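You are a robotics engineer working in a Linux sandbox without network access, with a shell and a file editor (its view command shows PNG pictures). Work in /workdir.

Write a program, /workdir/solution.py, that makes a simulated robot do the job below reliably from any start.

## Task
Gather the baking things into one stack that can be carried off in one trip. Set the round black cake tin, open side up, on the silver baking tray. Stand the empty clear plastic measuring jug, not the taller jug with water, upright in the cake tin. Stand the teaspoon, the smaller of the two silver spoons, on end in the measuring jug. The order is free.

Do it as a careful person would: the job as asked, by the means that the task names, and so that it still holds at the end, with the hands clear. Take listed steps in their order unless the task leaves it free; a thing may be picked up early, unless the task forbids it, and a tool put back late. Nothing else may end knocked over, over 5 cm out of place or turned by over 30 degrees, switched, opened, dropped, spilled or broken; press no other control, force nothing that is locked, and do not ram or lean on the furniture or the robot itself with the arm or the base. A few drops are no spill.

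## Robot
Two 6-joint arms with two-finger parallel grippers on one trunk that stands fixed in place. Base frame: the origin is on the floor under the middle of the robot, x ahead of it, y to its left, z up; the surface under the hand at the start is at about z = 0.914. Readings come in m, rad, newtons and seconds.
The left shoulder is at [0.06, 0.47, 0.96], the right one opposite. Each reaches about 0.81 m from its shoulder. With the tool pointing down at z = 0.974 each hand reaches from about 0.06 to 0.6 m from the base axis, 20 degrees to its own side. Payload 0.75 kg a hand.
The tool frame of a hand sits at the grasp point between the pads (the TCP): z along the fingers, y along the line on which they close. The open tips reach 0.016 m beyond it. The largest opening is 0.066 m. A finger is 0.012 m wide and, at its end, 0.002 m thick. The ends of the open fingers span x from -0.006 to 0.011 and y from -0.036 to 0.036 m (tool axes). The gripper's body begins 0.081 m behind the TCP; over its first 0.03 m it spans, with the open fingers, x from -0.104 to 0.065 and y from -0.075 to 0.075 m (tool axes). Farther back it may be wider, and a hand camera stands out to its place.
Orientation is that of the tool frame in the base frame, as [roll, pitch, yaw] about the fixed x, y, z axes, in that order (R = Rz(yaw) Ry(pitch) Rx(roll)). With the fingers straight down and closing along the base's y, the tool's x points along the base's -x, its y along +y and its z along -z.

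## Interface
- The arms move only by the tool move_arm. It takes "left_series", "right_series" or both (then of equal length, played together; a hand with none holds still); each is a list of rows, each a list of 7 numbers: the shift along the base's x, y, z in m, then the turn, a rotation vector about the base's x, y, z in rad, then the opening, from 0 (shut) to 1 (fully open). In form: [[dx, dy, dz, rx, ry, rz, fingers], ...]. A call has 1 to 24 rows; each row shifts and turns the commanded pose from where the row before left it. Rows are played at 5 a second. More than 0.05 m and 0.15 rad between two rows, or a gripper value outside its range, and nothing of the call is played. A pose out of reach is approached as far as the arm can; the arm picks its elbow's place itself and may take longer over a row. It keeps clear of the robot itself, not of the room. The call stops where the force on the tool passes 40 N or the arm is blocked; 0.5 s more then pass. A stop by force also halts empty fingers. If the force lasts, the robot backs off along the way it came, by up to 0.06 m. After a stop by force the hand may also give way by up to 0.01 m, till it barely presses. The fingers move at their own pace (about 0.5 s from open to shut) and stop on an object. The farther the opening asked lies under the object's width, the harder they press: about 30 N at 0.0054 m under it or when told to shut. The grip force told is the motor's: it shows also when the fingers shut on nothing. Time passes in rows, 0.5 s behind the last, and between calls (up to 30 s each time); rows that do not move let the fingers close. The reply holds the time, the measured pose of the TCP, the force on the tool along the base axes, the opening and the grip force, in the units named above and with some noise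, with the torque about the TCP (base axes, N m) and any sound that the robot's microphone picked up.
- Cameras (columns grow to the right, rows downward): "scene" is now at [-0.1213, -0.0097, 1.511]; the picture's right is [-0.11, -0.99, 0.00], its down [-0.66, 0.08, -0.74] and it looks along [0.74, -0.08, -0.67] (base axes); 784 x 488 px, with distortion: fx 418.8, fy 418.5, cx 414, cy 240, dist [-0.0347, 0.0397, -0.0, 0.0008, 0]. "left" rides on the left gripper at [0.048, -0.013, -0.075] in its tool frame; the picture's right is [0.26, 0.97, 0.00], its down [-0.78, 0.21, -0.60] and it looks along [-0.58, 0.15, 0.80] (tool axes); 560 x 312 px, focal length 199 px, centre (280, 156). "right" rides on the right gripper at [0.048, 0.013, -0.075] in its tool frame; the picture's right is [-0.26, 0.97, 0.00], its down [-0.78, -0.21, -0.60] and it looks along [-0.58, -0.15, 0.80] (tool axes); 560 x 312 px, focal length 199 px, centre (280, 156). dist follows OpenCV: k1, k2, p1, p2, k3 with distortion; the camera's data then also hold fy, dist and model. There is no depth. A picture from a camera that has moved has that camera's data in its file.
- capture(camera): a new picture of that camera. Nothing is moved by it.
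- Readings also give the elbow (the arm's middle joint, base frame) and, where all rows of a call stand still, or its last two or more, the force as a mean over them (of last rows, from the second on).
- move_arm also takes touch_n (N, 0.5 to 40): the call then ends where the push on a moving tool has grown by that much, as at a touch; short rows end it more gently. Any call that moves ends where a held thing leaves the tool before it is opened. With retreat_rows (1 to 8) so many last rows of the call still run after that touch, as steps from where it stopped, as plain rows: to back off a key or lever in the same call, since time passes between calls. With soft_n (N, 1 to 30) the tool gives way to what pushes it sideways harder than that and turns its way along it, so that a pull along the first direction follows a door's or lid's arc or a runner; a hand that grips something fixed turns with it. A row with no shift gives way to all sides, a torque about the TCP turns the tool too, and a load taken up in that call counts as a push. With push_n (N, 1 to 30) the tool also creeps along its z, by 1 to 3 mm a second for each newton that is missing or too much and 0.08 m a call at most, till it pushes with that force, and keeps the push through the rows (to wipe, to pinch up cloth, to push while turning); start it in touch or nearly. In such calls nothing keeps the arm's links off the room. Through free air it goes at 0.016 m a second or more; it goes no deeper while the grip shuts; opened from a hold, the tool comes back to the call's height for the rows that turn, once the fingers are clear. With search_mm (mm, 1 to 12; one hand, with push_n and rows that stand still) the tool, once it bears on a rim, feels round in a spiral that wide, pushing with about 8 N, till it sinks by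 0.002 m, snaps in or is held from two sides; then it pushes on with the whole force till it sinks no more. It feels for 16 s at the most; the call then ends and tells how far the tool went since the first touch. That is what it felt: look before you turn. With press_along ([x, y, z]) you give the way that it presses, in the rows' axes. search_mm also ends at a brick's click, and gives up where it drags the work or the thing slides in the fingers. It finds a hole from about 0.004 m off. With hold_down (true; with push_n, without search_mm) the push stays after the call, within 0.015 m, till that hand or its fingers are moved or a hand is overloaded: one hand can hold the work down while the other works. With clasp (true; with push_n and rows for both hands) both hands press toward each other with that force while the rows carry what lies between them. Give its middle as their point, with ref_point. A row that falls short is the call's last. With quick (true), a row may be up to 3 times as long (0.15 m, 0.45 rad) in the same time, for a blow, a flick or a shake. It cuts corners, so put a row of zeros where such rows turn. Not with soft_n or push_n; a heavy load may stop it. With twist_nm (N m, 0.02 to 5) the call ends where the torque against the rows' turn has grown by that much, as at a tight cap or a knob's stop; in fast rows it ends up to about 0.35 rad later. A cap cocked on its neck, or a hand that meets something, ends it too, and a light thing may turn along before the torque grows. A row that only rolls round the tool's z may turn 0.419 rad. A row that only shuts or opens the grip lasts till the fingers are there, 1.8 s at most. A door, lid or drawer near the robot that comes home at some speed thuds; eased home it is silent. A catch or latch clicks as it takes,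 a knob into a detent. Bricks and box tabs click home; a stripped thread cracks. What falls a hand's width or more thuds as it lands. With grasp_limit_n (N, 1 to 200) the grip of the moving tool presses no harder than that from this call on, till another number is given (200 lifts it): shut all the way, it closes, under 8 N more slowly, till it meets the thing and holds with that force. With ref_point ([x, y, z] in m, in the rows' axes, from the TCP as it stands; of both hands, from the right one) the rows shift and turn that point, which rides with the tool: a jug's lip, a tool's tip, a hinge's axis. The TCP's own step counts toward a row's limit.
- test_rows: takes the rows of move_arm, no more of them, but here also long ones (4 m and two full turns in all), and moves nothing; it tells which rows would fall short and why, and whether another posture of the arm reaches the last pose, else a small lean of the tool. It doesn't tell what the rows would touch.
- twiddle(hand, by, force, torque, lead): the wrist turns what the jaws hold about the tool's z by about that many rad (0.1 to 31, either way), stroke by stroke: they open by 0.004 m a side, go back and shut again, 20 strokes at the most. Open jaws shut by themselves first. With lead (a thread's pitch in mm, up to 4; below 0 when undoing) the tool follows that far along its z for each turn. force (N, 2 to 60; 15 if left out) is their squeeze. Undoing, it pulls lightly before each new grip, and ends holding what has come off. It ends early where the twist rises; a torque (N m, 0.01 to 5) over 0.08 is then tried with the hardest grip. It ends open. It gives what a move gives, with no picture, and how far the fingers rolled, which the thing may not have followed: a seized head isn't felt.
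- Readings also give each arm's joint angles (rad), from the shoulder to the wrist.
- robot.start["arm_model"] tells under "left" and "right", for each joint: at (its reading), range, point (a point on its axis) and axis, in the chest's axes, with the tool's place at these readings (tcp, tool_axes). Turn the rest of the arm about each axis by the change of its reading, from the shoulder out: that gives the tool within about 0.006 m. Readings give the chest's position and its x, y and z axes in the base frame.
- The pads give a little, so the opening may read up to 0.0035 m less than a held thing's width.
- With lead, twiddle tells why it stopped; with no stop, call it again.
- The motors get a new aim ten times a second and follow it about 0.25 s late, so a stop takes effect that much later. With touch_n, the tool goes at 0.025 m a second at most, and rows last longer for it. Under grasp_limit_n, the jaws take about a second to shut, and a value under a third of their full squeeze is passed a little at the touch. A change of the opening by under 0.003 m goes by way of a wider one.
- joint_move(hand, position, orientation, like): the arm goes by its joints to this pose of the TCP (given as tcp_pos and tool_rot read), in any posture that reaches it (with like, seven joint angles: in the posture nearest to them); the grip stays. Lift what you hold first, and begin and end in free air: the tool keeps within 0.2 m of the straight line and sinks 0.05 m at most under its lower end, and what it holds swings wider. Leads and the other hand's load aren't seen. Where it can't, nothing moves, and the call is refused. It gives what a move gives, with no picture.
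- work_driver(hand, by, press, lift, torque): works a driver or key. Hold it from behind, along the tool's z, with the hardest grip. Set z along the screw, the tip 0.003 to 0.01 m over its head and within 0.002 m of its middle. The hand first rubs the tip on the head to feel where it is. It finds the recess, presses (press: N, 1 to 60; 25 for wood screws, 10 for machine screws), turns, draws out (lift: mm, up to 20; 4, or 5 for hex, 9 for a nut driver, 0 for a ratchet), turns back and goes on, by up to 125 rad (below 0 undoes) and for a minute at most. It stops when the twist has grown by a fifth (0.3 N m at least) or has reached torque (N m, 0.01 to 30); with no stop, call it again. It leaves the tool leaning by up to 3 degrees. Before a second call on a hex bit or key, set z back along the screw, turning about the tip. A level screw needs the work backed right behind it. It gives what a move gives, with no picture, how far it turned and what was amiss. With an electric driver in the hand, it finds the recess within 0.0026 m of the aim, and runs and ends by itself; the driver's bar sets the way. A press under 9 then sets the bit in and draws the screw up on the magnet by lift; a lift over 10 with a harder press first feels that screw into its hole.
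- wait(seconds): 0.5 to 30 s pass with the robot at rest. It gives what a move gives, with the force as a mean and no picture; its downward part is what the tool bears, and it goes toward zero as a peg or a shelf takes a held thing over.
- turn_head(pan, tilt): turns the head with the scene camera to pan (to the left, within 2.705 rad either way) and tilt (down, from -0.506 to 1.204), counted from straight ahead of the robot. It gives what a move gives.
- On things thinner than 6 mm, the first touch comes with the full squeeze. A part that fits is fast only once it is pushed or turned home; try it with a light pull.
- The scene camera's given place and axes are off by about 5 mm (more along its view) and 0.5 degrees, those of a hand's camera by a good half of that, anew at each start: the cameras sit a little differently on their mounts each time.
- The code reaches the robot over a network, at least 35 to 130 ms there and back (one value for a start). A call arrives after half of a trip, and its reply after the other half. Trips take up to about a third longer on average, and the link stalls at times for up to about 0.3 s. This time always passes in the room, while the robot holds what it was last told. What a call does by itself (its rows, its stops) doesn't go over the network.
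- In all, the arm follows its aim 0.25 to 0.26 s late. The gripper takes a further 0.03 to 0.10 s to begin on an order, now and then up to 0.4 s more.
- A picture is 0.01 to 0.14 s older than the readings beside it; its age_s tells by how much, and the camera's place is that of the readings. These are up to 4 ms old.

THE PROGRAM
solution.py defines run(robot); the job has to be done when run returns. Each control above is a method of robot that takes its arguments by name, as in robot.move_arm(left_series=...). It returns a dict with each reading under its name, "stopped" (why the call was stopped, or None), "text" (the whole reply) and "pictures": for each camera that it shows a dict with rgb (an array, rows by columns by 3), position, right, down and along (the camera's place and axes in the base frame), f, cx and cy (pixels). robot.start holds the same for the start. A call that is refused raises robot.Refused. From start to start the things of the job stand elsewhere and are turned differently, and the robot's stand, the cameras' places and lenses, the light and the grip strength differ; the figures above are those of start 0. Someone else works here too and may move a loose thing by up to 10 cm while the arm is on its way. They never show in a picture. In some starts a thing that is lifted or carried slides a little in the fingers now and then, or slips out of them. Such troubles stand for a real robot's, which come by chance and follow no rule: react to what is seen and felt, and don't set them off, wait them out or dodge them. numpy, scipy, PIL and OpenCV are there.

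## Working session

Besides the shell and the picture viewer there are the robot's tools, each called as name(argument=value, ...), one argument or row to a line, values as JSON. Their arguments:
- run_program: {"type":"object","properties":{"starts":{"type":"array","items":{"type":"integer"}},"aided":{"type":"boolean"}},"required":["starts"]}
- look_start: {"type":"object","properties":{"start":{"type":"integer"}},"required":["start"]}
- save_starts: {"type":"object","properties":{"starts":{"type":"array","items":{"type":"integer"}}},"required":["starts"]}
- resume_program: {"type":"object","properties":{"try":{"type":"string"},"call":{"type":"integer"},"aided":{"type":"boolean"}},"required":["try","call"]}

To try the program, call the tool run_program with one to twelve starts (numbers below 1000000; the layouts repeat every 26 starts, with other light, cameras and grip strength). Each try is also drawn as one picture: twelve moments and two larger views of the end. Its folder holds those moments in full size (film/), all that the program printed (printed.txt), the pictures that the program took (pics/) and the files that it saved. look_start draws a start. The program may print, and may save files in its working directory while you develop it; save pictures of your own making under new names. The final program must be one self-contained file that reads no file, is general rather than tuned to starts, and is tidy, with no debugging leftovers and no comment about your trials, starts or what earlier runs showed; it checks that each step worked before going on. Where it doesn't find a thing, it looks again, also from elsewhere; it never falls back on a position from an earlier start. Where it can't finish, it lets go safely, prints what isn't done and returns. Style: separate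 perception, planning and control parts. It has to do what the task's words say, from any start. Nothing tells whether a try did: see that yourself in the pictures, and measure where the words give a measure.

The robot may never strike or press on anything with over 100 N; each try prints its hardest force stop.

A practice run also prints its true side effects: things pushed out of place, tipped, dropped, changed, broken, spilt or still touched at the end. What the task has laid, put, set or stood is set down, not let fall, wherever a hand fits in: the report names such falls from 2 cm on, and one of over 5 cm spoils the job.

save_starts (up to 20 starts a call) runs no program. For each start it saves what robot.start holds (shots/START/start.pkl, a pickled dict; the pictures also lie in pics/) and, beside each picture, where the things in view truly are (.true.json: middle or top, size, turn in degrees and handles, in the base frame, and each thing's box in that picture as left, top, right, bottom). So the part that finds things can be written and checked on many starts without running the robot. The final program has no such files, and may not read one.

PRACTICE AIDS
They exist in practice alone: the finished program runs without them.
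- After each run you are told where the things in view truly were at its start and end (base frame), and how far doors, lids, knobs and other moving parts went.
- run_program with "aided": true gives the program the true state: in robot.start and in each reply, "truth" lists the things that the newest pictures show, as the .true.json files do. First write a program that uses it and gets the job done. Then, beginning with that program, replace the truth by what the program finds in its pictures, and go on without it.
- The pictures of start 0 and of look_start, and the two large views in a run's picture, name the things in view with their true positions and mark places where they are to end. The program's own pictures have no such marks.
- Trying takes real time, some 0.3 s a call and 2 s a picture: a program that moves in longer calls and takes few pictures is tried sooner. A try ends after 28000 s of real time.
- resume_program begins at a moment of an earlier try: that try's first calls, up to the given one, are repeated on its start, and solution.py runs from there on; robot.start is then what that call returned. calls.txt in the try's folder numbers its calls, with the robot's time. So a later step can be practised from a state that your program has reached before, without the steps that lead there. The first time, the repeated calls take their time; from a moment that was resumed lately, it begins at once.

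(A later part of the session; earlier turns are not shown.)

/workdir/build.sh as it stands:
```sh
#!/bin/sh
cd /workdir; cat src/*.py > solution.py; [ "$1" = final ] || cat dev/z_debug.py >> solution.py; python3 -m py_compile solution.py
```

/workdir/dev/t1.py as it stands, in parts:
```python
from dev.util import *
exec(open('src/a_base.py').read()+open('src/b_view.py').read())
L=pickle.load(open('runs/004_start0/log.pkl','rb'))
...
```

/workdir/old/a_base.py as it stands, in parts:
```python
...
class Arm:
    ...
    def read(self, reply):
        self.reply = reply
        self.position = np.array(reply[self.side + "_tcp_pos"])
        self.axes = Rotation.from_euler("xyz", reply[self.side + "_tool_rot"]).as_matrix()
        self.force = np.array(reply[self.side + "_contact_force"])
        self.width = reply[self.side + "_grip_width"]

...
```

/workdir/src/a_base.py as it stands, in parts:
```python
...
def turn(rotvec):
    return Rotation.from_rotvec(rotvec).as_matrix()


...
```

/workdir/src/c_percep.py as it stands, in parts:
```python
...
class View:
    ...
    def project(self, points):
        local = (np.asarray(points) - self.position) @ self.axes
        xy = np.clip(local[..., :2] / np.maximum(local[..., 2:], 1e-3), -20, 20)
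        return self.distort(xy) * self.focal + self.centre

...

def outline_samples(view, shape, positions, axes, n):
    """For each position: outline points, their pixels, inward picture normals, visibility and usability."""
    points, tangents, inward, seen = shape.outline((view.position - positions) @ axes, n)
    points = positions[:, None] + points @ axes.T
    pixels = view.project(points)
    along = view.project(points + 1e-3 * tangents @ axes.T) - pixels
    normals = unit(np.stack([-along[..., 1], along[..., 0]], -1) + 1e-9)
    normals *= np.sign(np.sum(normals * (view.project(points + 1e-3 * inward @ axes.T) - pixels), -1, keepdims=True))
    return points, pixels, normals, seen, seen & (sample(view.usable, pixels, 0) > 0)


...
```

```bash
cd /workdir && cat src/e_control.py src/f_task.py dev/z_debug.py dev/util.py
```

```text
# ============================== control ==============================

class Arm:
    """One arm. Its pose is kept in the scene camera's frame: the reading less the error seen last."""

    def __init__(self, robot, side):
        self.robot, self.side = robot, side
        self.kin = Kinematics(robot.start, side)
        self.opening = MAX_OPENING
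        self.shift_error, self.turn_error = np.zeros(3), np.eye(3)
        self.read(robot.start)

    def read(self, reply):
        self.reading = Place(reply[f"{self.side}_tcp_pos"], Rotation.from_euler("xyz", reply[f"{self.side}_tool_rot"]).as_matrix())
        self.width = reply[f"{self.side}_grip_width"]

    @property
    def tool(self):
        return Place(self.reading.position - self.shift_error, self.reading.axes @ self.turn_error.T)

    @property
    def holding(self):
        return self.opening == 0 and self.width > 0.001

    def align(self, seen, known):
        """Takes the reading's error from a thing that the hand camera has at seen and that stands at known."""
        tool = known.carrying(seen.relative(self.tool))
        self.shift_error, self.turn_error = self.reading.position - tool.position, tool.axes.T @ self.reading.axes

    def forget_error(self):
        self.shift_error, self.turn_error = np.zeros(3), np.eye(3)

    def look(self):
        view = View(self.robot.capture(camera=self.side)["pictures"][self.side])
        camera = self.tool.carrying(self.reading.relative(Place(view.position, view.axes)))
        view.position, view.axes = camera.position, camera.axes
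        return view.without([self.tool.to_base(finger_corners(side, self.width)) for side in (-1, 1)], 8)

    def play(self, rows, **options):
        """Plays rows of shifts and turns; tells why they were stopped, if they were."""
        rows = [[*map(float, row), self.opening / MAX_OPENING] for row in rows]
        for i in range(0, len(rows), 24):
            reply = self.robot.move_arm(**{f"{self.side}_series": rows[i:i + 24]}, **options)
            self.read(reply)
            if reply["stopped"]:
                return reply["stopped"]
        return None

    def rows_through(self, poses, step, spin, ease=True):
        """Rows that pass through the poses at up to step metres and spin radians each, easing in and out."""
        poses = [self.tool] + list(poses)
        positions, turns = np.array([p.position for p in poses]), Rotation.from_matrix([p.axes for p in poses])
        spans = np.maximum(length(np.diff(positions, axis=0)) / step, (turns[1:] * turns[:-1].inv()).magnitude() / spin)
        marks = np.concatenate([[0], np.cumsum(spans + 1e-6)])
        pace = np.ones(int(np.ceil(marks[-1])))
        if ease:
            pace = np.concatenate([[0.5], pace[1:], [0.5]])
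        times = np.minimum(np.concatenate([[0], np.cumsum(pace)]) * marks[-1] / pace.sum(), marks[-1])
        positions = np.stack([np.interp(times, marks, column) for column in positions.T], 1)
        turns = Slerp(marks, turns)(times)
        return np.hstack([np.diff(positions, axis=0), (turns[1:] * turns[:-1].inv()).as_rotvec()])

    def move(self, *poses, step=0.03, spin=0.12):
        stopped = self.play(self.rows_through(poses, step, spin))
        if stopped:
            raise Setback(stopped)

    def settle(self, pose, step=0.02):
        """Moves to a pose and takes up what the soft joints leave of the way."""
        self.move(pose, step=step)
        if length(pose.position - self.tool.position) > 0.004:
            self.move(pose)
        if length(pose.position - self.tool.position) > 0.015:
            raise Setback(f"the {self.side} hand did not get where it was sent")

    def travel(self, goal, things, carried=np.zeros((0, 3)), step=0.045, spin=0.14):
        self.move(*plan_travel(self.kin, self.tool, goal, things, carried), step=step, spin=spin)

    def set_opening(self, opening):
        self.opening = opening
        self.play([np.zeros(6)])

    def touch_down(self, pose, early, late, force):
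        """Goes down through pose until the tool meets something, from early above it to late below it."""
        bottom = pose.shifted(-late * UP)
        for _ in range(6):
            stopped = self.play(self.rows_through([bottom], 0.004, 0.05, ease=False), touch_n=force)
            left = self.tool.position[2] - pose.position[2]
            if not stopped or left < early or "left the tool" in stopped:
                return
            # The joints' friction reads as a touch too: a short plain step tells them apart.
            self.play([[0, 0, -0.002, 0, 0, 0]] * 2)
            if left - (self.tool.position[2] - pose.position[2]) < 0.0005:
                return


# ============================== the job ==============================

class Job:
    def __init__(self, robot):
        self.robot = robot
        self.arms = [Arm(robot, "left"), Arm(robot, "right")]
        self.things = {}
        self.spoon_placed = False

    def arm_for(self, position):
        return min(self.arms, key=lambda arm: length(position - arm.kin.shoulder))

    def scene(self):
        view = View(self.robot.capture(camera="scene")["pictures"]["scene"])
        return view.without([solid for arm in self.arms for solid in arm.kin.solids(arm.tool, arm.width)], 5)

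    def rest(self):
        for arm in self.arms:
            arm.forget_error()
            goal = plan_rest(arm.kin)
            if length(goal.position - arm.tool.position) > 0.03:
                arm.opening = MAX_OPENING
                arm.travel(goal, self.things)

    def survey(self):
        view = self.scene()
        tin = find_vessel(view, TIN)
        tray = find_tray(view.without([tin.to_base(TIN.hull())], 3))
        jug = find_vessel(view.without([tin.to_base(TIN.hull())], 3), JUG)
        self.handle = handle_evidence(view, jug)
        self.things = {TRAY: Place(flat(tray.position) + COUNTER_Z * UP, about(2, tray.yaw), tray.match),
                       TIN: Place(flat(tin.position) + COUNTER_Z * UP, None, tin.match),
                       JUG: Place(flat(jug.position) + COUNTER_Z * UP, about(2, HANDLE_YAWS[np.argmax(self.handle)]), jug.match)}

    def sight(self, arm, vessel, heading=None):
        place = self.things[vessel]
        arm.travel(plan_look(arm.kin, place.position + 0.085 * UP, 0.25, self.things, heading), self.things)
        view = arm.look()
        seen = sight_vessel(view, vessel, place, arm.tool.position)
        return view, seen

    def transfer(self, vessel, middle, lift):
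        source = self.things[vessel]
        arm = self.arm_for(source.position)
        view, seen = self.sight(arm, vessel)
        if seen.match < 0.45 or length(seen.position - source.position) > 0.045:
            raise Setback(f"the {vessel.name} is not where it was seen")
        arm.align(seen, source)
        if vessel is JUG:
            evidence = self.handle + 1.5 * handle_evidence(view, seen)
            source.axes = about(2, HANDLE_YAWS[np.argmax(evidence)])
        plan = plan_transfer(arm.kin, vessel, source, middle, lift, self.things)
        pick = source.carrying(plan.grip)
        hover = Place(hover_position(pick.position, pick.axes, PINCH_DEPTH[vessel]), pick.axes)
        arm.opening = PINCH_OPENING
        arm.travel(hover, self.things)
        now = find_vessel(self.scene(), vessel, source.position[2], source.position, 0.12)
        if length(flat(now.position - source.position)) > 0.012:
            raise Setback(f"the {vessel.name} has been moved")
        arm.settle(pick, step=0.015)
        arm.set_opening(0)
        arm.move(arm.tool.shifted(0.04 * UP), step=0.015)
        if not arm.holding:
            raise Setback(f"the {vessel.name} was not gripped")
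        low = plan.target.carrying(plan.grip)
        offset, axes = tipped(low.position - plan.target.position, low.axes, plan.tipping)
        high = Place(plan.target.position + offset + (lift + 0.06 * plan.tipping) * UP, axes)
        way = length(flat(plan.target.position - source.position))
        s = np.clip(1 - 0.27 / way, 0, 1) if vessel is JUG else 0.0
        via = Place(flat(pick.position + s * (high.position - pick.position)) + high.position[2] * UP,
                    turn(s * rotvec_of(high.axes @ pick.axes.T)) @ pick.axes)
        arm.move(via, high)
        view = self.scene()
        expected = arm.tool.carrying(plan.grip.relative(Place(np.zeros(3))))
        held = fit_outline(view, vessel, expected, (0.01, 0.01, 0.005, 0.05, 0.05, 0.05), pivot=arm.tool.position)
        arm.look()
        arm.move(low.shifted(0.02 * UP), step=0.015)
        arm.touch_down(low, 0.006, 0.008, 5)
        arm.set_opening(0.03)
        arm.move(Place(hover_position(low.position, low.axes, PINCH_DEPTH[vessel]), low.axes), step=0.015)
        self.things[vessel] = plan.target
        return arm

    def stand_spoon(self):
        view = self.scene()
        spoon = find_teaspoon(view.without([p.to_base(s.hull()) for s, p in self.things.items()], 4), np.array([0.38, 0.32, 0]), 0.22)
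        arm = self.arm_for(spoon.position)
        arm.travel(plan_look(arm.kin, spoon.position, 0.18, self.things, spoon.yaw + np.pi, -0.45), self.things)
        view = arm.look()
        seen = find_teaspoon(view, spoon.to_base([0.047, 0, 0]), 0.05)
        seen = fit_spoon(view, glitter(view, view.scale(seen.position), 0.001), TEASPOON, seen, 0.001, True)
        pick = plan_spoon_grip(arm.kin, seen, self.things)
        arm.opening = SPOON_OPENING
        arm.travel(pick.shifted(0.03 * UP), self.things, step=0.02)
        arm.look()
        arm.touch_down(pick, 0.008, 0.014, 4)
        pick_at = arm.tool
        arm.set_opening(0)
        held = Place(flat(pick_at.position) + pick.position[2] * UP, pick_at.axes).relative(seen)
        arm.move(arm.tool.shifted(0.035 * UP), step=0.012)
        if not arm.holding:
            raise Setback("the teaspoon was not gripped")
        arm.look()
        arm.shift_error, arm.turn_error = self.jug_error
        high, low = plan_insertion(arm.kin, held, self.things[JUG])
        arm.travel(high, self.things, held.to_base(grid([-0.07, 0, 0.07], [0], [0.008])), step=0.03, spin=0.12)
        self.scene(); arm.look()
        arm.settle(low, step=0.015)
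        self.scene()
        arm.set_opening(0.02)
        arm.move(low.shifted(0.02 * UP - 0.04 * low.axes[:, 2]), step=0.012)
        arm.opening = MAX_OPENING
        self.sight(arm, JUG)

    def work(self):
        self.rest()
        self.robot.turn_head(pan=0.0, tilt=0.8)
        self.survey()
        self.transfer(TIN, plan_tin_place(self.things[TRAY], [arm.kin.shoulder for arm in self.arms]), 0.045)
        self.rest()
        self.survey()
        self.things[TIN].position[2] += TRAY.floor
        arm = self.transfer(JUG, self.things[TIN].position + TIN.floor * UP, TIN.height + 0.025)
        self.jug_error = arm.shift_error, arm.turn_error
        arm.opening = MAX_OPENING
        self.sight(arm, JUG)
        self.rest()
        self.stand_spoon()
        self.rest()
        self.scene()


def run(robot):
    Job(robot).work()


import pickle, sys, traceback
_out = open('out.txt', 'w'); _log = []; _truth = {}; _job = []
def _note(*a): print(*a, file=_out, flush=True)
def _mm(v): return ','.join(str(int(round(x * 1000))) for x in v)
def _fmt(x):
    if isinstance(x, Place): return f"<{_mm(x.position)} y{np.degrees(x.yaw):.0f} t{np.degrees(x.tilt):.0f} m{x.match:.2f}>"
    if isinstance(x, (tuple, list)): return ' '.join(_fmt(y) for y in x)
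    if isinstance(x, np.ndarray): return _mm(x) if x.size < 4 else f"best {np.degrees(HANDLE_YAWS[np.argmax(x)]):.0f} {x.max():.2f}"
    if isinstance(x, float): return f"{x:.3f}"
    return getattr(x, 'name', str(x))
_depth = [0]
def _trace(name):
    f = globals().get(name)
    if f is None: return
    def g(*a, **k):
        _depth[0] += 1
        try: r = f(*a, **k)
        finally: _depth[0] -= 1
        if not _depth[0]: _note('  =', name, ' '.join(x.name for x in a if hasattr(x, 'name')), _fmt(r))
        return r
    globals()[name] = g
for _n in [n for n in list(globals()) if n.startswith(('find_', 'sight_', 'fit_', 'track_'))] + 'handle_evidence plan_transfer plan_spoon_grip plan_insertion plan_spoon_shift plan_righting'.split(): _trace(_n)
class _Robot:
    def __init__(self, r): self.r = r; self.start = r.start; self.Refused = r.Refused; self.n = 0; self.see(r.start)
    def see(self, rep):
        ch = []
        for t in rep.get('truth') or []:
            k = {'cake tin': 'tin', 'baking tray': 'tray', 'teaspoon': 'spoon', 'measuring jug': 'jug'}.get(t['name'])
            if not k: continue
            if 'top' in t: k = 'jb'
            v = (np.array(t.get('centre', t.get('top'))), t['yaw'], t.get('tilt', 0), t.get('foot_top_z', [0])[0])
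            o = _truth.get(k)
            if o is None or np.abs(o[0] - v[0]).max() > 0.0005 or o[1:] != v[1:]:
                ch.append(f"{k}[{_mm(v[0])}]" if k == 'jb' else f"{k}[{_mm(v[0])} y{v[1]:.0f} t{v[2]} f{v[3]*1000:.0f}]")
            _truth[k] = v
        return ' '.join(ch)
    def __getattr__(self, name):
        def call(**k):
            rep = getattr(self.r, name)(**k); self.n += 1
            st = [f.name for f in traceback.extract_stack()[:-1] if f.name not in ('play', 'g')][-3:]
            ch = self.see(rep)
            if name == 'capture':
                pic = dict(rep['pictures'][k['camera']]); pic['rgb'] = cv2.imencode('.png', np.asarray(pic['rgb']))[1]
                j = _job[0]
                _log.append(dict(n=self.n, cam=k['camera'], tag='/'.join(st), pic=pic, truth=dict(_truth),
                                 things={s.name: (p.position.copy(), p.axes.copy()) for s, p in j.things.items()},
                                 arms={a.side: (a.reading.position, a.reading.axes, a.shift_error, a.turn_error, a.width) for a in j.arms}))
                _note(self.n, 'PIC', len(_log) - 1, k['camera'], '/'.join(st), ch)
            elif name == 'move_arm':
                s = 'left' if 'left_series' in k else 'right'
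                _note(self.n, rep['clock'], s[0], '/'.join(st[-2:]), _mm(rep[s + '_tcp_pos']), 'Fz', rep[s + '_contact_force'][2], 'w', round(rep[s + '_grip_width'] * 1000, 1),
                      (rep['stopped'] or '').replace('stopped in ', '').replace('the force on the tool changed by as much as was asked', 'TOUCH').split(';')[0],
                      *[f"{a}:{b}" for a, b in rep.items() if 'sound' in a or 'hear' in a], ch)
            return rep
        return call
_init = Job.__init__
def _i(self, robot): _init(self, robot); _job.append(self)
Job.__init__ = _i
_sb = Setback.__init__
def _s(self, *a): _sb(self, *a); _note('SETBACK', *a)
Setback.__init__ = _s
_run = run
def run(robot):
    r = _Robot(robot); _note('start', {k: (_mm(v[0]), v[1]) for k, v in _truth.items()})
    try: _run(r)
    except Exception: _note(traceback.format_exc()); print(traceback.format_exc()[-150:])
    pickle.dump(_log, open('log.pkl', 'wb'))
import cv2,numpy as np,pickle,glob,sys,json
def sheet(ims,cols,path='dev/v.png',size=None):
    if size: ims=[cv2.resize(i,size,interpolation=cv2.INTER_AREA if size[0]<i.shape[1] else cv2.INTER_CUBIC) for i in ims]
    ims=list(ims)
    while len(ims)%cols: ims.append(np.zeros_like(ims[0]))
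    g=np.vstack([np.hstack(ims[i:i+cols]) for i in range(0,len(ims),cols)])
    cv2.imwrite(path,g[:,:,::-1] if g.ndim==3 else g)
def lab(im,t):
    im=np.ascontiguousarray(im).copy(); cv2.putText(im,str(t),(4,16),0,0.55,(255,255,0),1,cv2.LINE_AA); return im
def draw(G,view,shape,place,im=None,col=(0,255,0),k=2):
    if im is None: im=cv2.resize(view.rgb,None,fx=k,fy=k,interpolation=cv2.INTER_CUBIC)
    _,px,n,seen,us=G['edge_samples'](view,shape,place.position[None],place.axes,60)
    for p,u in zip(px[seen],us[seen]):
        if np.abs(p).max()<3000: cv2.circle(im,tuple(np.round((p+0.5)*k-0.5).astype(int)),1,col if u else (255,0,0),-1)
    return im
```

```bash
cd /workdir && python3 - <<'E'
p='src/a_base.py';s=open(p).read()
s=s.replace('''    return Rotation.from_rotvec(rotvec).as_matrix()''','''    return Rotation.from_rotvec(np.reshape(rotvec, (-1, 3))).as_matrix().reshape(np.shape(rotvec) + (3,))''')
open(p,'w').write(s)
E
./build.sh
```

```text
(no output)
```

run_program(
  starts=[1,2,4],
  aided=true,
)

```text
start 1: the program ran to its end; ended at 42 s after 26 calls; force stops 0; side effects: none; picture: runs/008_start1/film.png
truly, at the start (base frame, m): cake tin middle [0.547, -0.231, 0.951], turned 123.0 degrees; baking tray middle [0.496, 0.077, 0.923], turned -179.0 degrees; measuring jug middle [0.481, 0.349, 0.986], turned -24.0 degrees; teaspoon middle [0.292, 0.365, 0.921], turned 28.0 degrees; measuring jug top [0.468, 0.355, 0.918], turned -24.0 degrees
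truly, at the end (base frame, m): cake tin middle [0.437, 0.074, 0.955], turned 126.0 degrees; baking tray middle [0.496, 0.077, 0.923], turned -179.0 degrees; measuring jug middle [0.539, 0.349, 0.986], turned -25.0 degrees; teaspoon middle [0.292, 0.365, 0.921], turned 28.0 degrees; measuring jug top [0.526, 0.355, 0.918], turned -25.0 degrees; dinner plate middle [0.43, 0.745, 0.933], turned -73.0 degrees; dinner plate middle [0.43, 0.745, 0.926], turned -90.0 degrees; fork middle [0.62, 0.75, 0.925], turned -87.0 degrees; spoon middle [0.68, 0.75, 0.923], turned -92.0 degrees
File "solution.py", line 891, in transfer
    raise Setback(f"the {vessel.name} has been moved")
<run_path>.Setback: the measuring jug has been moved

start 2: the program ran to its end; ended at 74 s after 45 calls; force stops 0; side effects: baking sheet was pushed out of place; picture: runs/008_start2/film.png
truly, at the start (base frame, m): cake tin middle [0.413, -0.307, 0.951], turned -86.0 degrees; baking tray middle [0.477, 0.056, 0.923], turned 5.0 degrees; measuring jug middle [0.556, 0.367, 0.986], turned -75.0 degrees; teaspoon middle [0.377, 0.424, 0.921], turned 143.0 degrees; measuring jug top [0.552, 0.381, 0.918], turned -75.0 degrees
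truly, at the end (base frame, m): cake tin middle [0.473, 0.101, 0.951], turned -113.0 degrees; baking tray middle [0.543, 0.326, 0.923], turned -11.0 degrees; measuring jug middle [0.469, 0.109, 0.998], turned -134.0 degrees
line 709, in plan_spoon_grip
    raise Setback("the teaspoon's handle cannot be reached")
<run_path>.Setback: the teaspoon's handle cannot be reached

start 4: the program ran to its end; ended at 73 s after 42 calls; force stops 0; side effects: none; picture: runs/008_start4/film.png
truly, at the start (base frame, m): cake tin middle [0.437, -0.299, 0.951], turned -148.0 degrees; baking tray middle [0.479, 0.065, 0.923], turned 177.0 degrees; measuring jug middle [0.652, 0.338, 0.986], turned 18.0 degrees; teaspoon middle [0.366, 0.328, 0.921], turned -44.0 degrees; measuring jug top [0.638, 0.333, 0.918], turned 18.0 degrees
truly, at the end (base frame, m): cake tin middle [0.458, 0.059, 0.955], turned -156.0 degrees; baking tray middle [0.479, 0.065, 0.923], turned 177.0 degrees; measuring jug middle [0.463, 0.07, 1.009], turned 11.0 degrees; teaspoon middle [0.366, 0.328, 0.921], turned -44.0 degrees
line 709, in plan_spoon_grip
    raise Setback("the teaspoon's handle cannot be reached")
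<run_path>.Setback: the teaspoon's handle cannot be reached
```

```bash
cd /workdir && cat runs/008_start2/out.txt | cut -c1-230
```

```text
start {'tin': ('413,-307,951', -86.0), 'tray': ('477,56,923', 5.0), 'jug': ('556,367,986', -75.0), 'spoon': ('377,424,921', 143.0), 'jb': ('552,381,918', -75.0)}
1 2.8 l travel/move 245,597,1212 Fz 13.6 w 65.9  
2 4.6 r travel/move 246,-596,1206 Fz -8.7 w 66.4  
4 PIC 0 scene work/survey/scene 
  = find_vessel cake tin <408,-308,910 y0 t0 m0.97>
  = find_tray  <472,54,908 y4 t0 m0.98>
  = find_vessel measuring jug <542,375,914 y0 t0 m0.88>
  = handle_evidence  best -76 0.93
5 11.5 r travel/move 357,-328,1158 Fz -11.9 w 66.4  
6 PIC 1 right transfer/sight/look 
  = sight_vessel cake tin <415,-302,913 y-0 t1 m0.99>
  = plan_transfer cake tin <22,-98,48 y-171 t157 m0.00> <435,52,918 y-10 t0 m0.00> 0.000
7 13.6 r travel/move 414,-406,1011 Fz 4.6 w 46.0  
8 PIC 2 scene work/transfer/scene 
  = find_vessel cake tin <407,-308,911 y0 t0 m0.96>
9 15.6 r settle/move 435,-405,969 Fz 6.1 w 46.0  
10 16.8 r settle/move 434,-405,958 Fz 2.3 w 46.0  
11 17.9 r transfer/set_opening 434,-405,958 Fz 1.4 w 2.9  tin[420,-309,954 y-90 t2 f914]
12 19.3 r transfer/move 434,-406,983 Fz -10.7 w 8.7  tin[411,-310,951 y-87 t0 f914]
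13 22.7 r transfer/move 449,-52,1013 Fz -12.5 w 4.0  tin[460,40,968 y-106 t9 f908] tray[523,264,923 y-9 t0 f914] jug[566,432,986 y-79 t0 f914] spoon[381,434,921 y156 t0 f914] jb[563,446,918]
14 PIC 3 scene work/transfer/scene tin[460,41,968 y-106 t9 f907]
  = fit_outline cake tin <432,36,955 y-9 t4 m0.59>
15 PIC 4 right work/transfer/look 
16 24.3 r transfer/move 449,-44,993 Fz 7.4 w 4.1  tin[459,51,957 y-106 t3 f911] tray[525,277,923 y-10 t0 f914] jug[569,444,986 y-79 t0 f914] spoon[383,440,921 y164 t0 f914] jb[567,459,918]
17 25.9 r transfer/touch_down 448,-45,983 Fz -8.0 w 4.4 row 5 (right hand): TOUCH tin[457,53,952 y-106 t0 f914] tray[525,279,923 y-10 t0 f914] jug[570,447,986 y-79 t0 f914] spoon[383,441,921 y165 t0 f914] jb[567,461,918]
18 26.9 r transfer/touch_down 448,-44,984 Fz 6.0 w 4.3  
19 28.0 r transfer/set_opening 449,-44,981 Fz 6.6 w 30.8  tin[457,53,951 y-106 t0 f914]
20 29.6 r transfer/move 423,-48,999 Fz -9.4 w 30.8  
21 33.9 r travel/move 249,-598,1238 Fz 12.0 w 66.0  
22 PIC 5 scene work/survey/scene 
  = find_vessel cake tin <451,51,910 y0 t0 m0.93>
  = find_tray  <520,274,908 y-10 t0 m0.90>
  = find_vessel measuring jug <556,454,914 y0 t0 m0.78>
  = handle_evidence  best -74 0.84
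23 38.9 l travel/move 487,458,1146 Fz -13.5 w 65.9  
24 PIC 6 left transfer/sight/look 
  = sight_vessel measuring jug <576,470,930 y-74 t3 m0.80>
  = handle_evidence  best -56 0.12
  = plan_transfer measuring jug <29,-50,128 y-156 t151 m0.00> <454,75,922 y-96 t0 m0.00> 0.000
25 41.6 l travel/move 509,441,1095 Fz 6.3 w 46.0  
26 PIC 7 scene work/transfer/scene 
  = find_vessel measuring jug <556,454,914 y0 t0 m0.80>
27 43.6 l settle/move 522,427,1062 Fz 6.9 w 46.0  
28 44.8 l settle/move 523,426,1053 Fz 3.9 w 46.0  
29 45.9 l transfer/set_opening 524,426,1052 Fz 2.9 w 2.7  jug[573,444,988 y-84 t2 f911] jb[574,461,920]
30 47.3 l transfer/move 523,425,1086 Fz -9.5 w 2.3  jug[566,449,1000 y-87 t6 f917] jb[559,468,933]
31 50.9 l transfer/move 413,63,1160 Fz -16.8 w 2.0  jug[464,84,1069 y-107 t7 f983] jb[465,106,1002]
32 PIC 8 scene work/transfer/scene jug[464,83,1069 y-107 t7 f984] jb[465,105,1003]
  = fit_outline measuring jug <455,70,1020 y-96 t1 m0.17>
33 PIC 9 left work/transfer/look jug[465,83,1069 y-107 t7 f984]
34 53.3 l transfer/move 406,54,1078 Fz 8.8 w 3.4  tin[473,93,952 y-110 t0 f914] tray[540,319,923 y-10 t0 f914] jug[468,99,1006 y-118 t37 f890] spoon[386,474,921 y-162 t18 f910] jb[482,150,960]
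35 55.2 l transfer/touch_down 403,57,1070 Fz -9.2 w 3.8 row 6 (left hand): TOUCH tin[473,98,951 y-112 t0 f914] tray[541,323,923 y-11 t0 f914] jug[469,103,1003 y-115 t39 f887] spoon[385,477,921 y-159 t18 f910] jb[485,155,959]
36 56.2 l transfer/touch_down 404,56,1070 Fz 5.4 w 3.7  jug[469,103,1003 y-114 t39 f887] jb[485,155,959]
37 57.3 l transfer/set_opening 403,54,1071 Fz 9.1 w 29.6  tin[474,100,951 y-112 t0 f914] tray[542,325,923 y-11 t0 f914] jug[474,103,1002 y-117 t39 f884] spoon[385,478,921 y-158 t18 f910] jb[488,155,958]
38 58.9 l transfer/move 402,85,1087 Fz -8.0 w 29.7  tin[473,101,951 y-113 t0 f914] tray[543,326,923 y-11 t0 f914] jug[468,109,998 y-134 t28 f885] spoon[385,479,921 y-157 t18 f910] jb[482,151,944]
39 61.0 l travel/move 399,151,1178 Fz -17.2 w 65.5  jug[469,109,998 y-134 t28 f885] jb[483,151,944]
40 PIC 10 left work/sight/look 
  = sight_vessel measuring jug <433,128,910 y-96 t1 m0.28>
41 64.6 l travel/move 247,600,1212 Fz 11.0 w 65.5  
42 PIC 11 scene work/stand_spoon/scene 
  = find_teaspoon  <349,81,914 y79 t0 m0.72>
43 72.3 l travel/move 335,92,1113 Fz -11.9 w 65.5  
44 73.3 l travel/move 325,64,1055 Fz -9.2 w 65.5  
45 PIC 12 left work/stand_spoon/look 
  = find_teaspoon  <396,148,914 y-110 t0 m0.66>
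  = fit_spoon teaspoon <397,147,911 y-110 t0 m0.66>
SETBACK the teaspoon's handle cannot be reached
Traceback (most recent call last):
  File "solution.py", line 1033, in run
    try: _run(r)
         ~~~~^^^
  File "solution.py", line 966, in run
    Job(robot).work()
    ~~~~~~~~~~~~~~~^^
  File "solution.py", line 960, in work
    self.stand_spoon()
    ~~~~~~~~~~~~~~~~^^
  File "solution.py", line 924, in stand_spoon
    pick = plan_spoon_grip(arm.kin, seen, self.things)
  File "solution.py", line 985, in g
    try: r = f(*a, **k)
             ~^^^^^^^^^
  File "solution.py", line 709, in plan_spoon_grip
    raise Setback("the teaspoon's handle cannot be reached")
<run_path>.Setback: the teaspoon's handle cannot be reached
```

View /workdir/runs/008_start2/film.png

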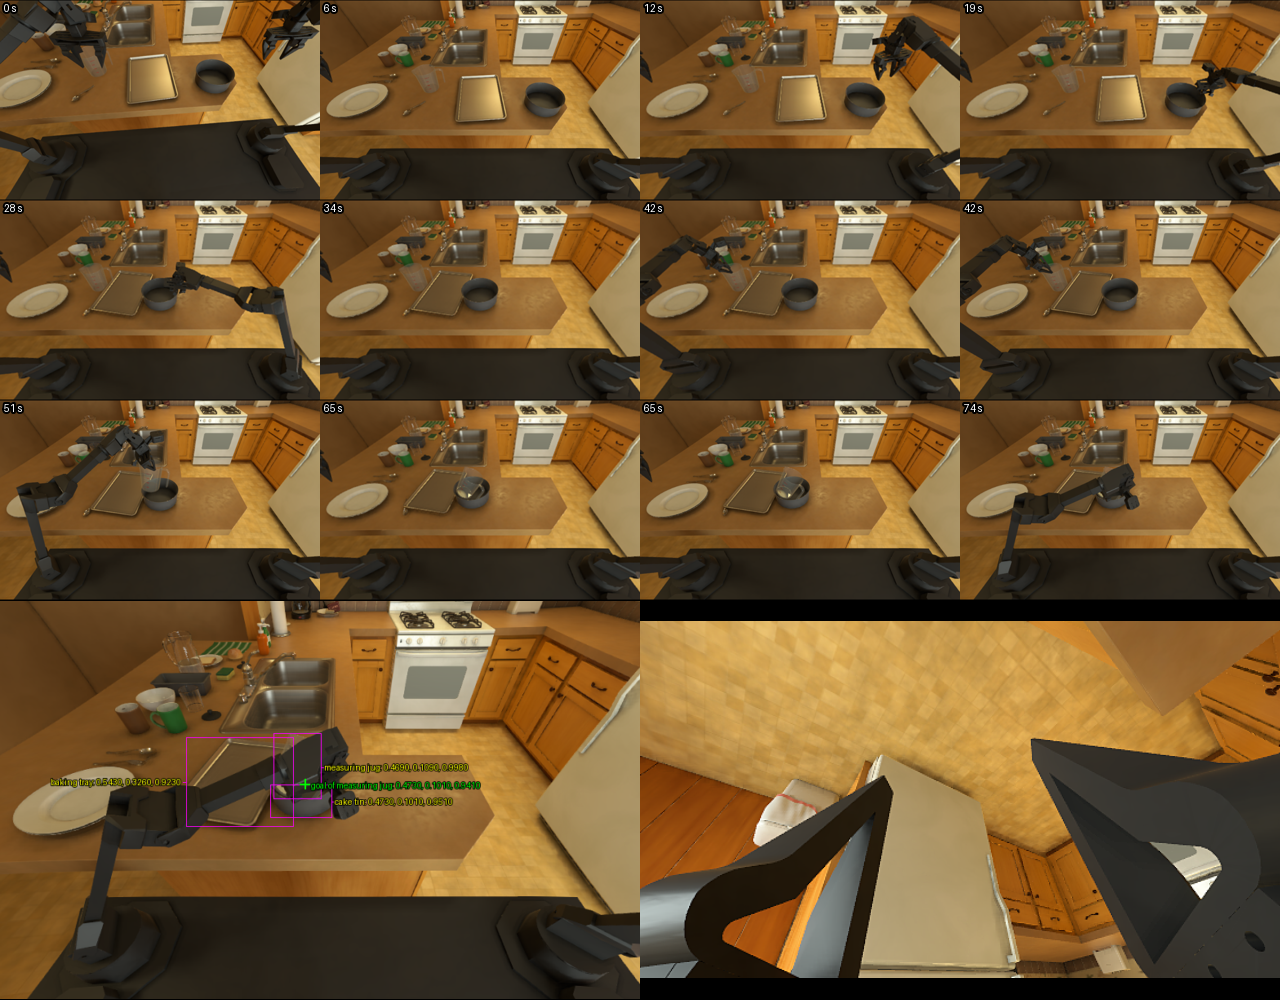

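```bash
cd /workdir && cat runs/008_start4/out.txt | cut -c1-200 | head -68; echo; cat runs/008_start1/out.txt | cut -c1-200 | head -44
```

```text
start {'tin': ('437,-299,951', -148.0), 'tray': ('479,65,923', 177.0), 'jug': ('652,338,986', 18.0), 'spoon': ('366,328,921', -44.0), 'jb': ('638,333,918', 18.0)}
1 3.4 l travel/move 244,597,1213 Fz 13.6 w 65.8  
2 5.2 r travel/move 247,-597,1204 Fz -6.3 w 66.0  
4 PIC 0 scene work/survey/scene 
  = find_vessel cake tin <435,-308,920 y0 t0 m0.97>
  = find_tray  <477,58,917 y-3 t0 m0.98>
  = find_vessel measuring jug <634,324,920 y0 t0 m0.83>
  = handle_evidence  best 18 0.54
5 13.0 r travel/move 374,-331,1156 Fz -8.8 w 66.0  
6 PIC 1 right transfer/sight/look 
  = sight_vessel cake tin <433,-296,910 y0 t5 m0.80>
  = plan_transfer cake tin <22,-98,48 y-171 t157 m0.00> <438,60,918 y-10 t0 m0.00> 0.000
7 15.2 r travel/move 440,-418,1008 Fz 4.1 w 45.9  
8 PIC 2 scene work/transfer/scene 
  = find_vessel cake tin <434,-308,920 y0 t0 m0.97>
9 17.2 r settle/move 461,-414,968 Fz 6.9 w 45.9  
10 18.2 r settle/move 462,-413,955 Fz 0.0 w 46.1  
11 19.3 r transfer/set_opening 462,-416,955 Fz 0.1 w 2.8  tin[438,-321,957 y-146 t3 f911]
12 20.7 r transfer/move 462,-416,974 Fz -13.2 w 2.8  tin[439,-321,978 y-147 t5 f931]
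13 24.3 r transfer/move 450,-48,1016 Fz -10.8 w 2.8  tin[441,52,1021 y-157 t6 f970]
14 PIC 3 scene work/transfer/scene tin[442,53,1022 y-157 t6 f970]
  = fit_outline cake tin <448,50,984 y-10 t7 m0.94>
15 PIC 4 right work/transfer/look 
16 26.1 r transfer/move 447,-48,988 Fz 2.1 w 2.8  tin[440,53,995 y-157 t6 f943]
17 28.8 r transfer/touch_down 448,-48,958 Fz -4.4 w 2.8 row 9 (right hand): TOUCH tin[439,53,965 y-157 t6 f913]
18 30.7 r transfer/set_opening 448,-48,958 Fz -1.1 w 29.5  tin[439,55,955 y-156 t0 f918]
19 32.5 r transfer/move 429,-49,999 Fz -8.2 w 29.5  
20 36.8 r travel/move 244,-598,1238 Fz 12.4 w 65.5  
21 PIC 5 scene work/survey/scene 
  = find_vessel cake tin <441,48,919 y0 t0 m0.86>
  = find_tray  <477,58,917 y-3 t0 m0.98>
  = find_vessel measuring jug <634,324,920 y0 t0 m0.83>
  = handle_evidence  best 18 0.52
22 42.7 l travel/move 535,351,1122 Fz -12.0 w 65.8  
23 PIC 6 left transfer/sight/look 
  = sight_vessel measuring jug <654,329,925 y18 t3 m0.74>
  = handle_evidence  best 20 0.47
  = plan_transfer measuring jug <14,56,128 y172 t151 m0.00> <417,48,922 y-0 t0 m0.00> 0.000
24 44.8 l travel/move 612,385,1097 Fz 6.6 w 46.0  
25 PIC 7 scene work/transfer/scene 
  = find_vessel measuring jug <634,324,919 y0 t0 m0.81>
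26 46.8 l settle/move 638,392,1046 Fz 7.8 w 46.0  
27 48.0 l transfer/set_opening 638,392,1043 Fz 8.0 w 4.7  jug[658,344,988 y25 t1 f913] jb[645,337,919]
28 49.5 l transfer/move 637,393,1077 Fz -13.5 w 4.5  jug[656,347,1019 y24 t1 f945] jb[642,343,951]
29 52.9 l transfer/move 445,113,1147 Fz -14.7 w 4.5  jug[452,73,1090 y4 t2 f1014] jb[438,75,1021]
30 PIC 8 scene work/transfer/scene 
  = fit_outline measuring jug <417,47,1012 y0 t0 m0.20>
31 PIC 9 left work/transfer/look 
32 55.0 l transfer/move 440,113,1080 Fz 9.1 w 4.4  tin[442,56,955 y-157 t0 f918] jug[451,71,1024 y5 t5 f944] jb[443,71,954]
33 57.4 l transfer/touch_down 439,114,1061 Fz -7.8 w 3.4 row 9 (left hand): TOUCH tin[458,59,955 y-156 t0 f918] jug[462,72,1009 y11 t16 f912] jb[467,69,939]
34 58.5 l transfer/touch_down 439,115,1061 Fz 12.4 w 3.5  
35 59.5 l transfer/set_opening 440,116,1061 Fz 5.2 w 29.6  jug[463,70,1009 y11 t16 f914]
36 61.1 l transfer/move 421,122,1084 Fz -9.1 w 29.6  
37 63.5 l travel/move 367,125,1170 Fz -13.6 w 65.4  
38 PIC 10 left work/sight/look 
  = sight_vessel measuring jug <425,57,940 y0 t3 m0.39>
39 67.2 l travel/move 249,597,1211 Fz 12.2 w 65.4  
40 PIC 11 scene work/stand_spoon/scene 
  = find_teaspoon  <415,213,914 y180 t0 m0.82>
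41 72.5 l travel/move 409,212,1033 Fz -4.4 w 65.4  
42 PIC 12 left work/stand_spoon/look 
  = find_teaspoon  <345,195,914 y8 t0 m0.64>
  = fit_spoon teaspoon <345,195,914 y8 t0 m0.64>
SETBACK the teaspoon's handle cannot be reached
Traceback (most recent call last):
  File "solution.py", line 1033, in run
    try: _run(r)
         ~~~~^^^

start {'tin': ('547,-231,951', 123.0), 'tray': ('496,77,923', -179.0), 'jug': ('481,349,986', -24.0), 'spoon': ('292,365,921', 28.0), 'jb': ('468,355,918', -24.0)}
1 3.0 l travel/move 245,599,1211 Fz 14.0 w 65.9  
2 4.8 r travel/move 246,-595,1205 Fz -7.2 w 66.0  
4 PIC 0 scene work/survey/scene 
  = find_vessel cake tin <550,-241,916 y0 t0 m0.97>
  = find_tray  <499,68,914 y1 t0 m0.99>
  = find_vessel measuring jug <468,345,917 y0 t0 m0.90>
  = handle_evidence  best -24 0.83
5 12.0 r travel/move 473,-278,1146 Fz -13.0 w 66.0  
6 PIC 1 right transfer/sight/look 
  = sight_vessel cake tin <538,-233,910 y0 t1 m0.97>
  = plan_transfer cake tin <24,-98,48 y-171 t151 m0.00> <459,68,918 y-10 t0 m0.00> 0.000
7 14.0 r travel/move 537,-337,1001 Fz 1.8 w 45.9  
8 PIC 2 scene work/transfer/scene 
  = find_vessel cake tin <548,-242,917 y0 t0 m0.97>
9 15.9 r settle/move 561,-338,970 Fz 3.1 w 45.9  
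10 16.9 r settle/move 563,-337,954 Fz 1.1 w 45.9  
11 17.9 r transfer/set_opening 565,-336,954 Fz 1.5 w 3.2  tin[532,-242,952 y135 t0 f914]
12 19.2 r transfer/move 565,-338,972 Fz -10.8 w 3.3  tin[531,-244,967 y135 t3 f924]
13 22.6 r transfer/move 458,-31,1018 Fz -10.4 w 3.5  tin[438,72,1012 y126 t4 f965]
14 PIC 3 scene work/transfer/scene tin[438,72,1012 y126 t4 f964]
  = fit_outline cake tin <447,64,972 y-8 t6 m0.95>
15 PIC 4 right work/transfer/look 
16 24.2 r transfer/move 456,-29,988 Fz 1.5 w 3.5  tin[437,74,983 y125 t2 f941]
17 25.2 r transfer/touch_down 455,-30,981 Fz -9.2 w 3.5 row 2 (right hand): TOUCH tin[435,73,976 y126 t2 f935]
18 26.2 r transfer/touch_down 456,-29,982 Fz 2.5 w 3.5  tin[436,74,977 y126 t2 f936]
19 27.2 r transfer/set_opening 456,-28,982 Fz -1.2 w 30.5  tin[437,74,955 y126 t0 f918]
20 28.8 r transfer/move 431,-30,1004 Fz 2.0 w 30.5  
21 33.1 r travel/move 242,-597,1235 Fz 10.3 w 65.8  
22 PIC 5 scene work/survey/scene 
  = find_vessel cake tin <440,66,918 y0 t0 m0.93>
  = find_tray  <498,68,914 y1 t0 m0.98>
  = find_vessel measuring jug <467,344,918 y0 t0 m0.90>
  = handle_evidence  best -24 0.83
23 39.6 l travel/move 409,363,1152 Fz -11.4 w 65.9  
24 PIC 6 left transfer/sight/look 
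  = sight_vessel measuring jug <467,354,918 y-24 t1 m0.81>
  = handle_evidence  best -24 0.51
  = plan_transfer measuring jug <-11,57,128 y-164 t157 m0.00> <418,76,922 y-24 t0 m0.00> 0.000
25 41.6 l travel/move 461,416,1094 Fz 7.4 w 46.1  jug[533,349,986 y-25 t0 f914] jb[520,355,918]
26 PIC 7 scene work/transfer/scene jug[539,349,986 y-25 t0 f914] jb[526,355,918]
  = find_vessel measuring jug <525,346,916 y0 t0 m0.86>
SETBACK the measuring jug has been moved
Traceback (most recent call last):
```

```bash
cd /workdir && cat > dev/util.py <<'E'
import cv2,numpy as np,pickle,glob,sys,json
def source():
    G={}
    exec(compile(''.join(open(f).read() for f in sorted(glob.glob('/workdir/src/*.py'))),'sol','exec'),G); return G
def sheet(ims,cols,path='dev/v.png',size=None):
    if size: ims=[cv2.resize(i,size,interpolation=cv2.INTER_AREA if size[0]<i.shape[1] else cv2.INTER_CUBIC) for i in ims]
    ims=[np.dstack([i]*3) if i.ndim==2 else i for i in ims]
    while len(ims)%cols: ims.append(np.zeros_like(ims[0]))
    g=np.vstack([np.hstack(ims[i:i+cols]) for i in range(0,len(ims),cols)])
    cv2.imwrite(path,g[:,:,::-1] if g.ndim==3 else g)
def lab(im,t):
    im=np.ascontiguousarray(im).copy(); cv2.putText(im,str(t),(4,16),0,0.55,(255,255,0),1,cv2.LINE_AA); return im
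def up(im,k): return cv2.resize(im,None,fx=k,fy=k,interpolation=cv2.INTER_CUBIC)
def dots(im,px,k,col=(0,255,0),r=1):
    for p in px:
        if np.abs(p).max()<3000: cv2.circle(im,tuple(int(v) for v in np.round((p+0.5)*k-0.5)),r,col,-1)
    return im
def draw(G,view,shape,place,im=None,col=(0,255,0),k=2):
    if im is None: im=up(view.rgb,k)
    _,px,n,seen,us=G['outline_samples'](view,shape,place.position[None],place.axes,60)[:5]
    dots(im,px[seen&~us],k,(255,0,0)); return dots(im,px[us],k,col)
def load(run):
    L=pickle.load(open(f'/workdir/runs/{run}/log.pkl','rb'))
    for e in L:
        if np.asarray(e['pic']['rgb']).ndim<3: e['pic']['rgb']=cv2.imdecode(e['pic']['rgb'],1)
    return L
def crop(im,c,w,h):
    x=int(np.clip(c[0]-w/2,0,im.shape[1]-w)); y=int(np.clip(c[1]-h/2,0,im.shape[0]-h)); return im[y:y+h,x:x+w]
def norm(a,lo=None,hi=None):
    lo=np.percentile(a,1) if lo is None else lo; hi=np.percentile(a,99) if hi is None else hi
    return (np.clip((a-lo)/(hi-lo),0,1)*255).astype(np.uint8)
E
cat > dev/t9.py <<'E'
from dev.util import *
G=source(); ims=[]
for r,idx in (('008_start4',[1,4,6,9,10]),('008_start2',[9])):
    L=load(r)
    for i in idx: ims.append(lab(L[i]['pic']['rgb'],f'{r} {i}'))
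for r,idx in (('008_start4',[8,11]),('008_start2',[8])):
    L=load(r)
    for i in idx:
        v=G['View'](L[i]['pic']); c=v.project(np.array([0.45,0.07,1.03]))
        ims.append(lab(cv2.resize(crop(v.rgb,c,373,208),(560,312),interpolation=cv2.INTER_CUBIC),f'{r} {i}'))
sheet(ims,3)
E
python3 -m dev.t9
```

```text
(no output)
```

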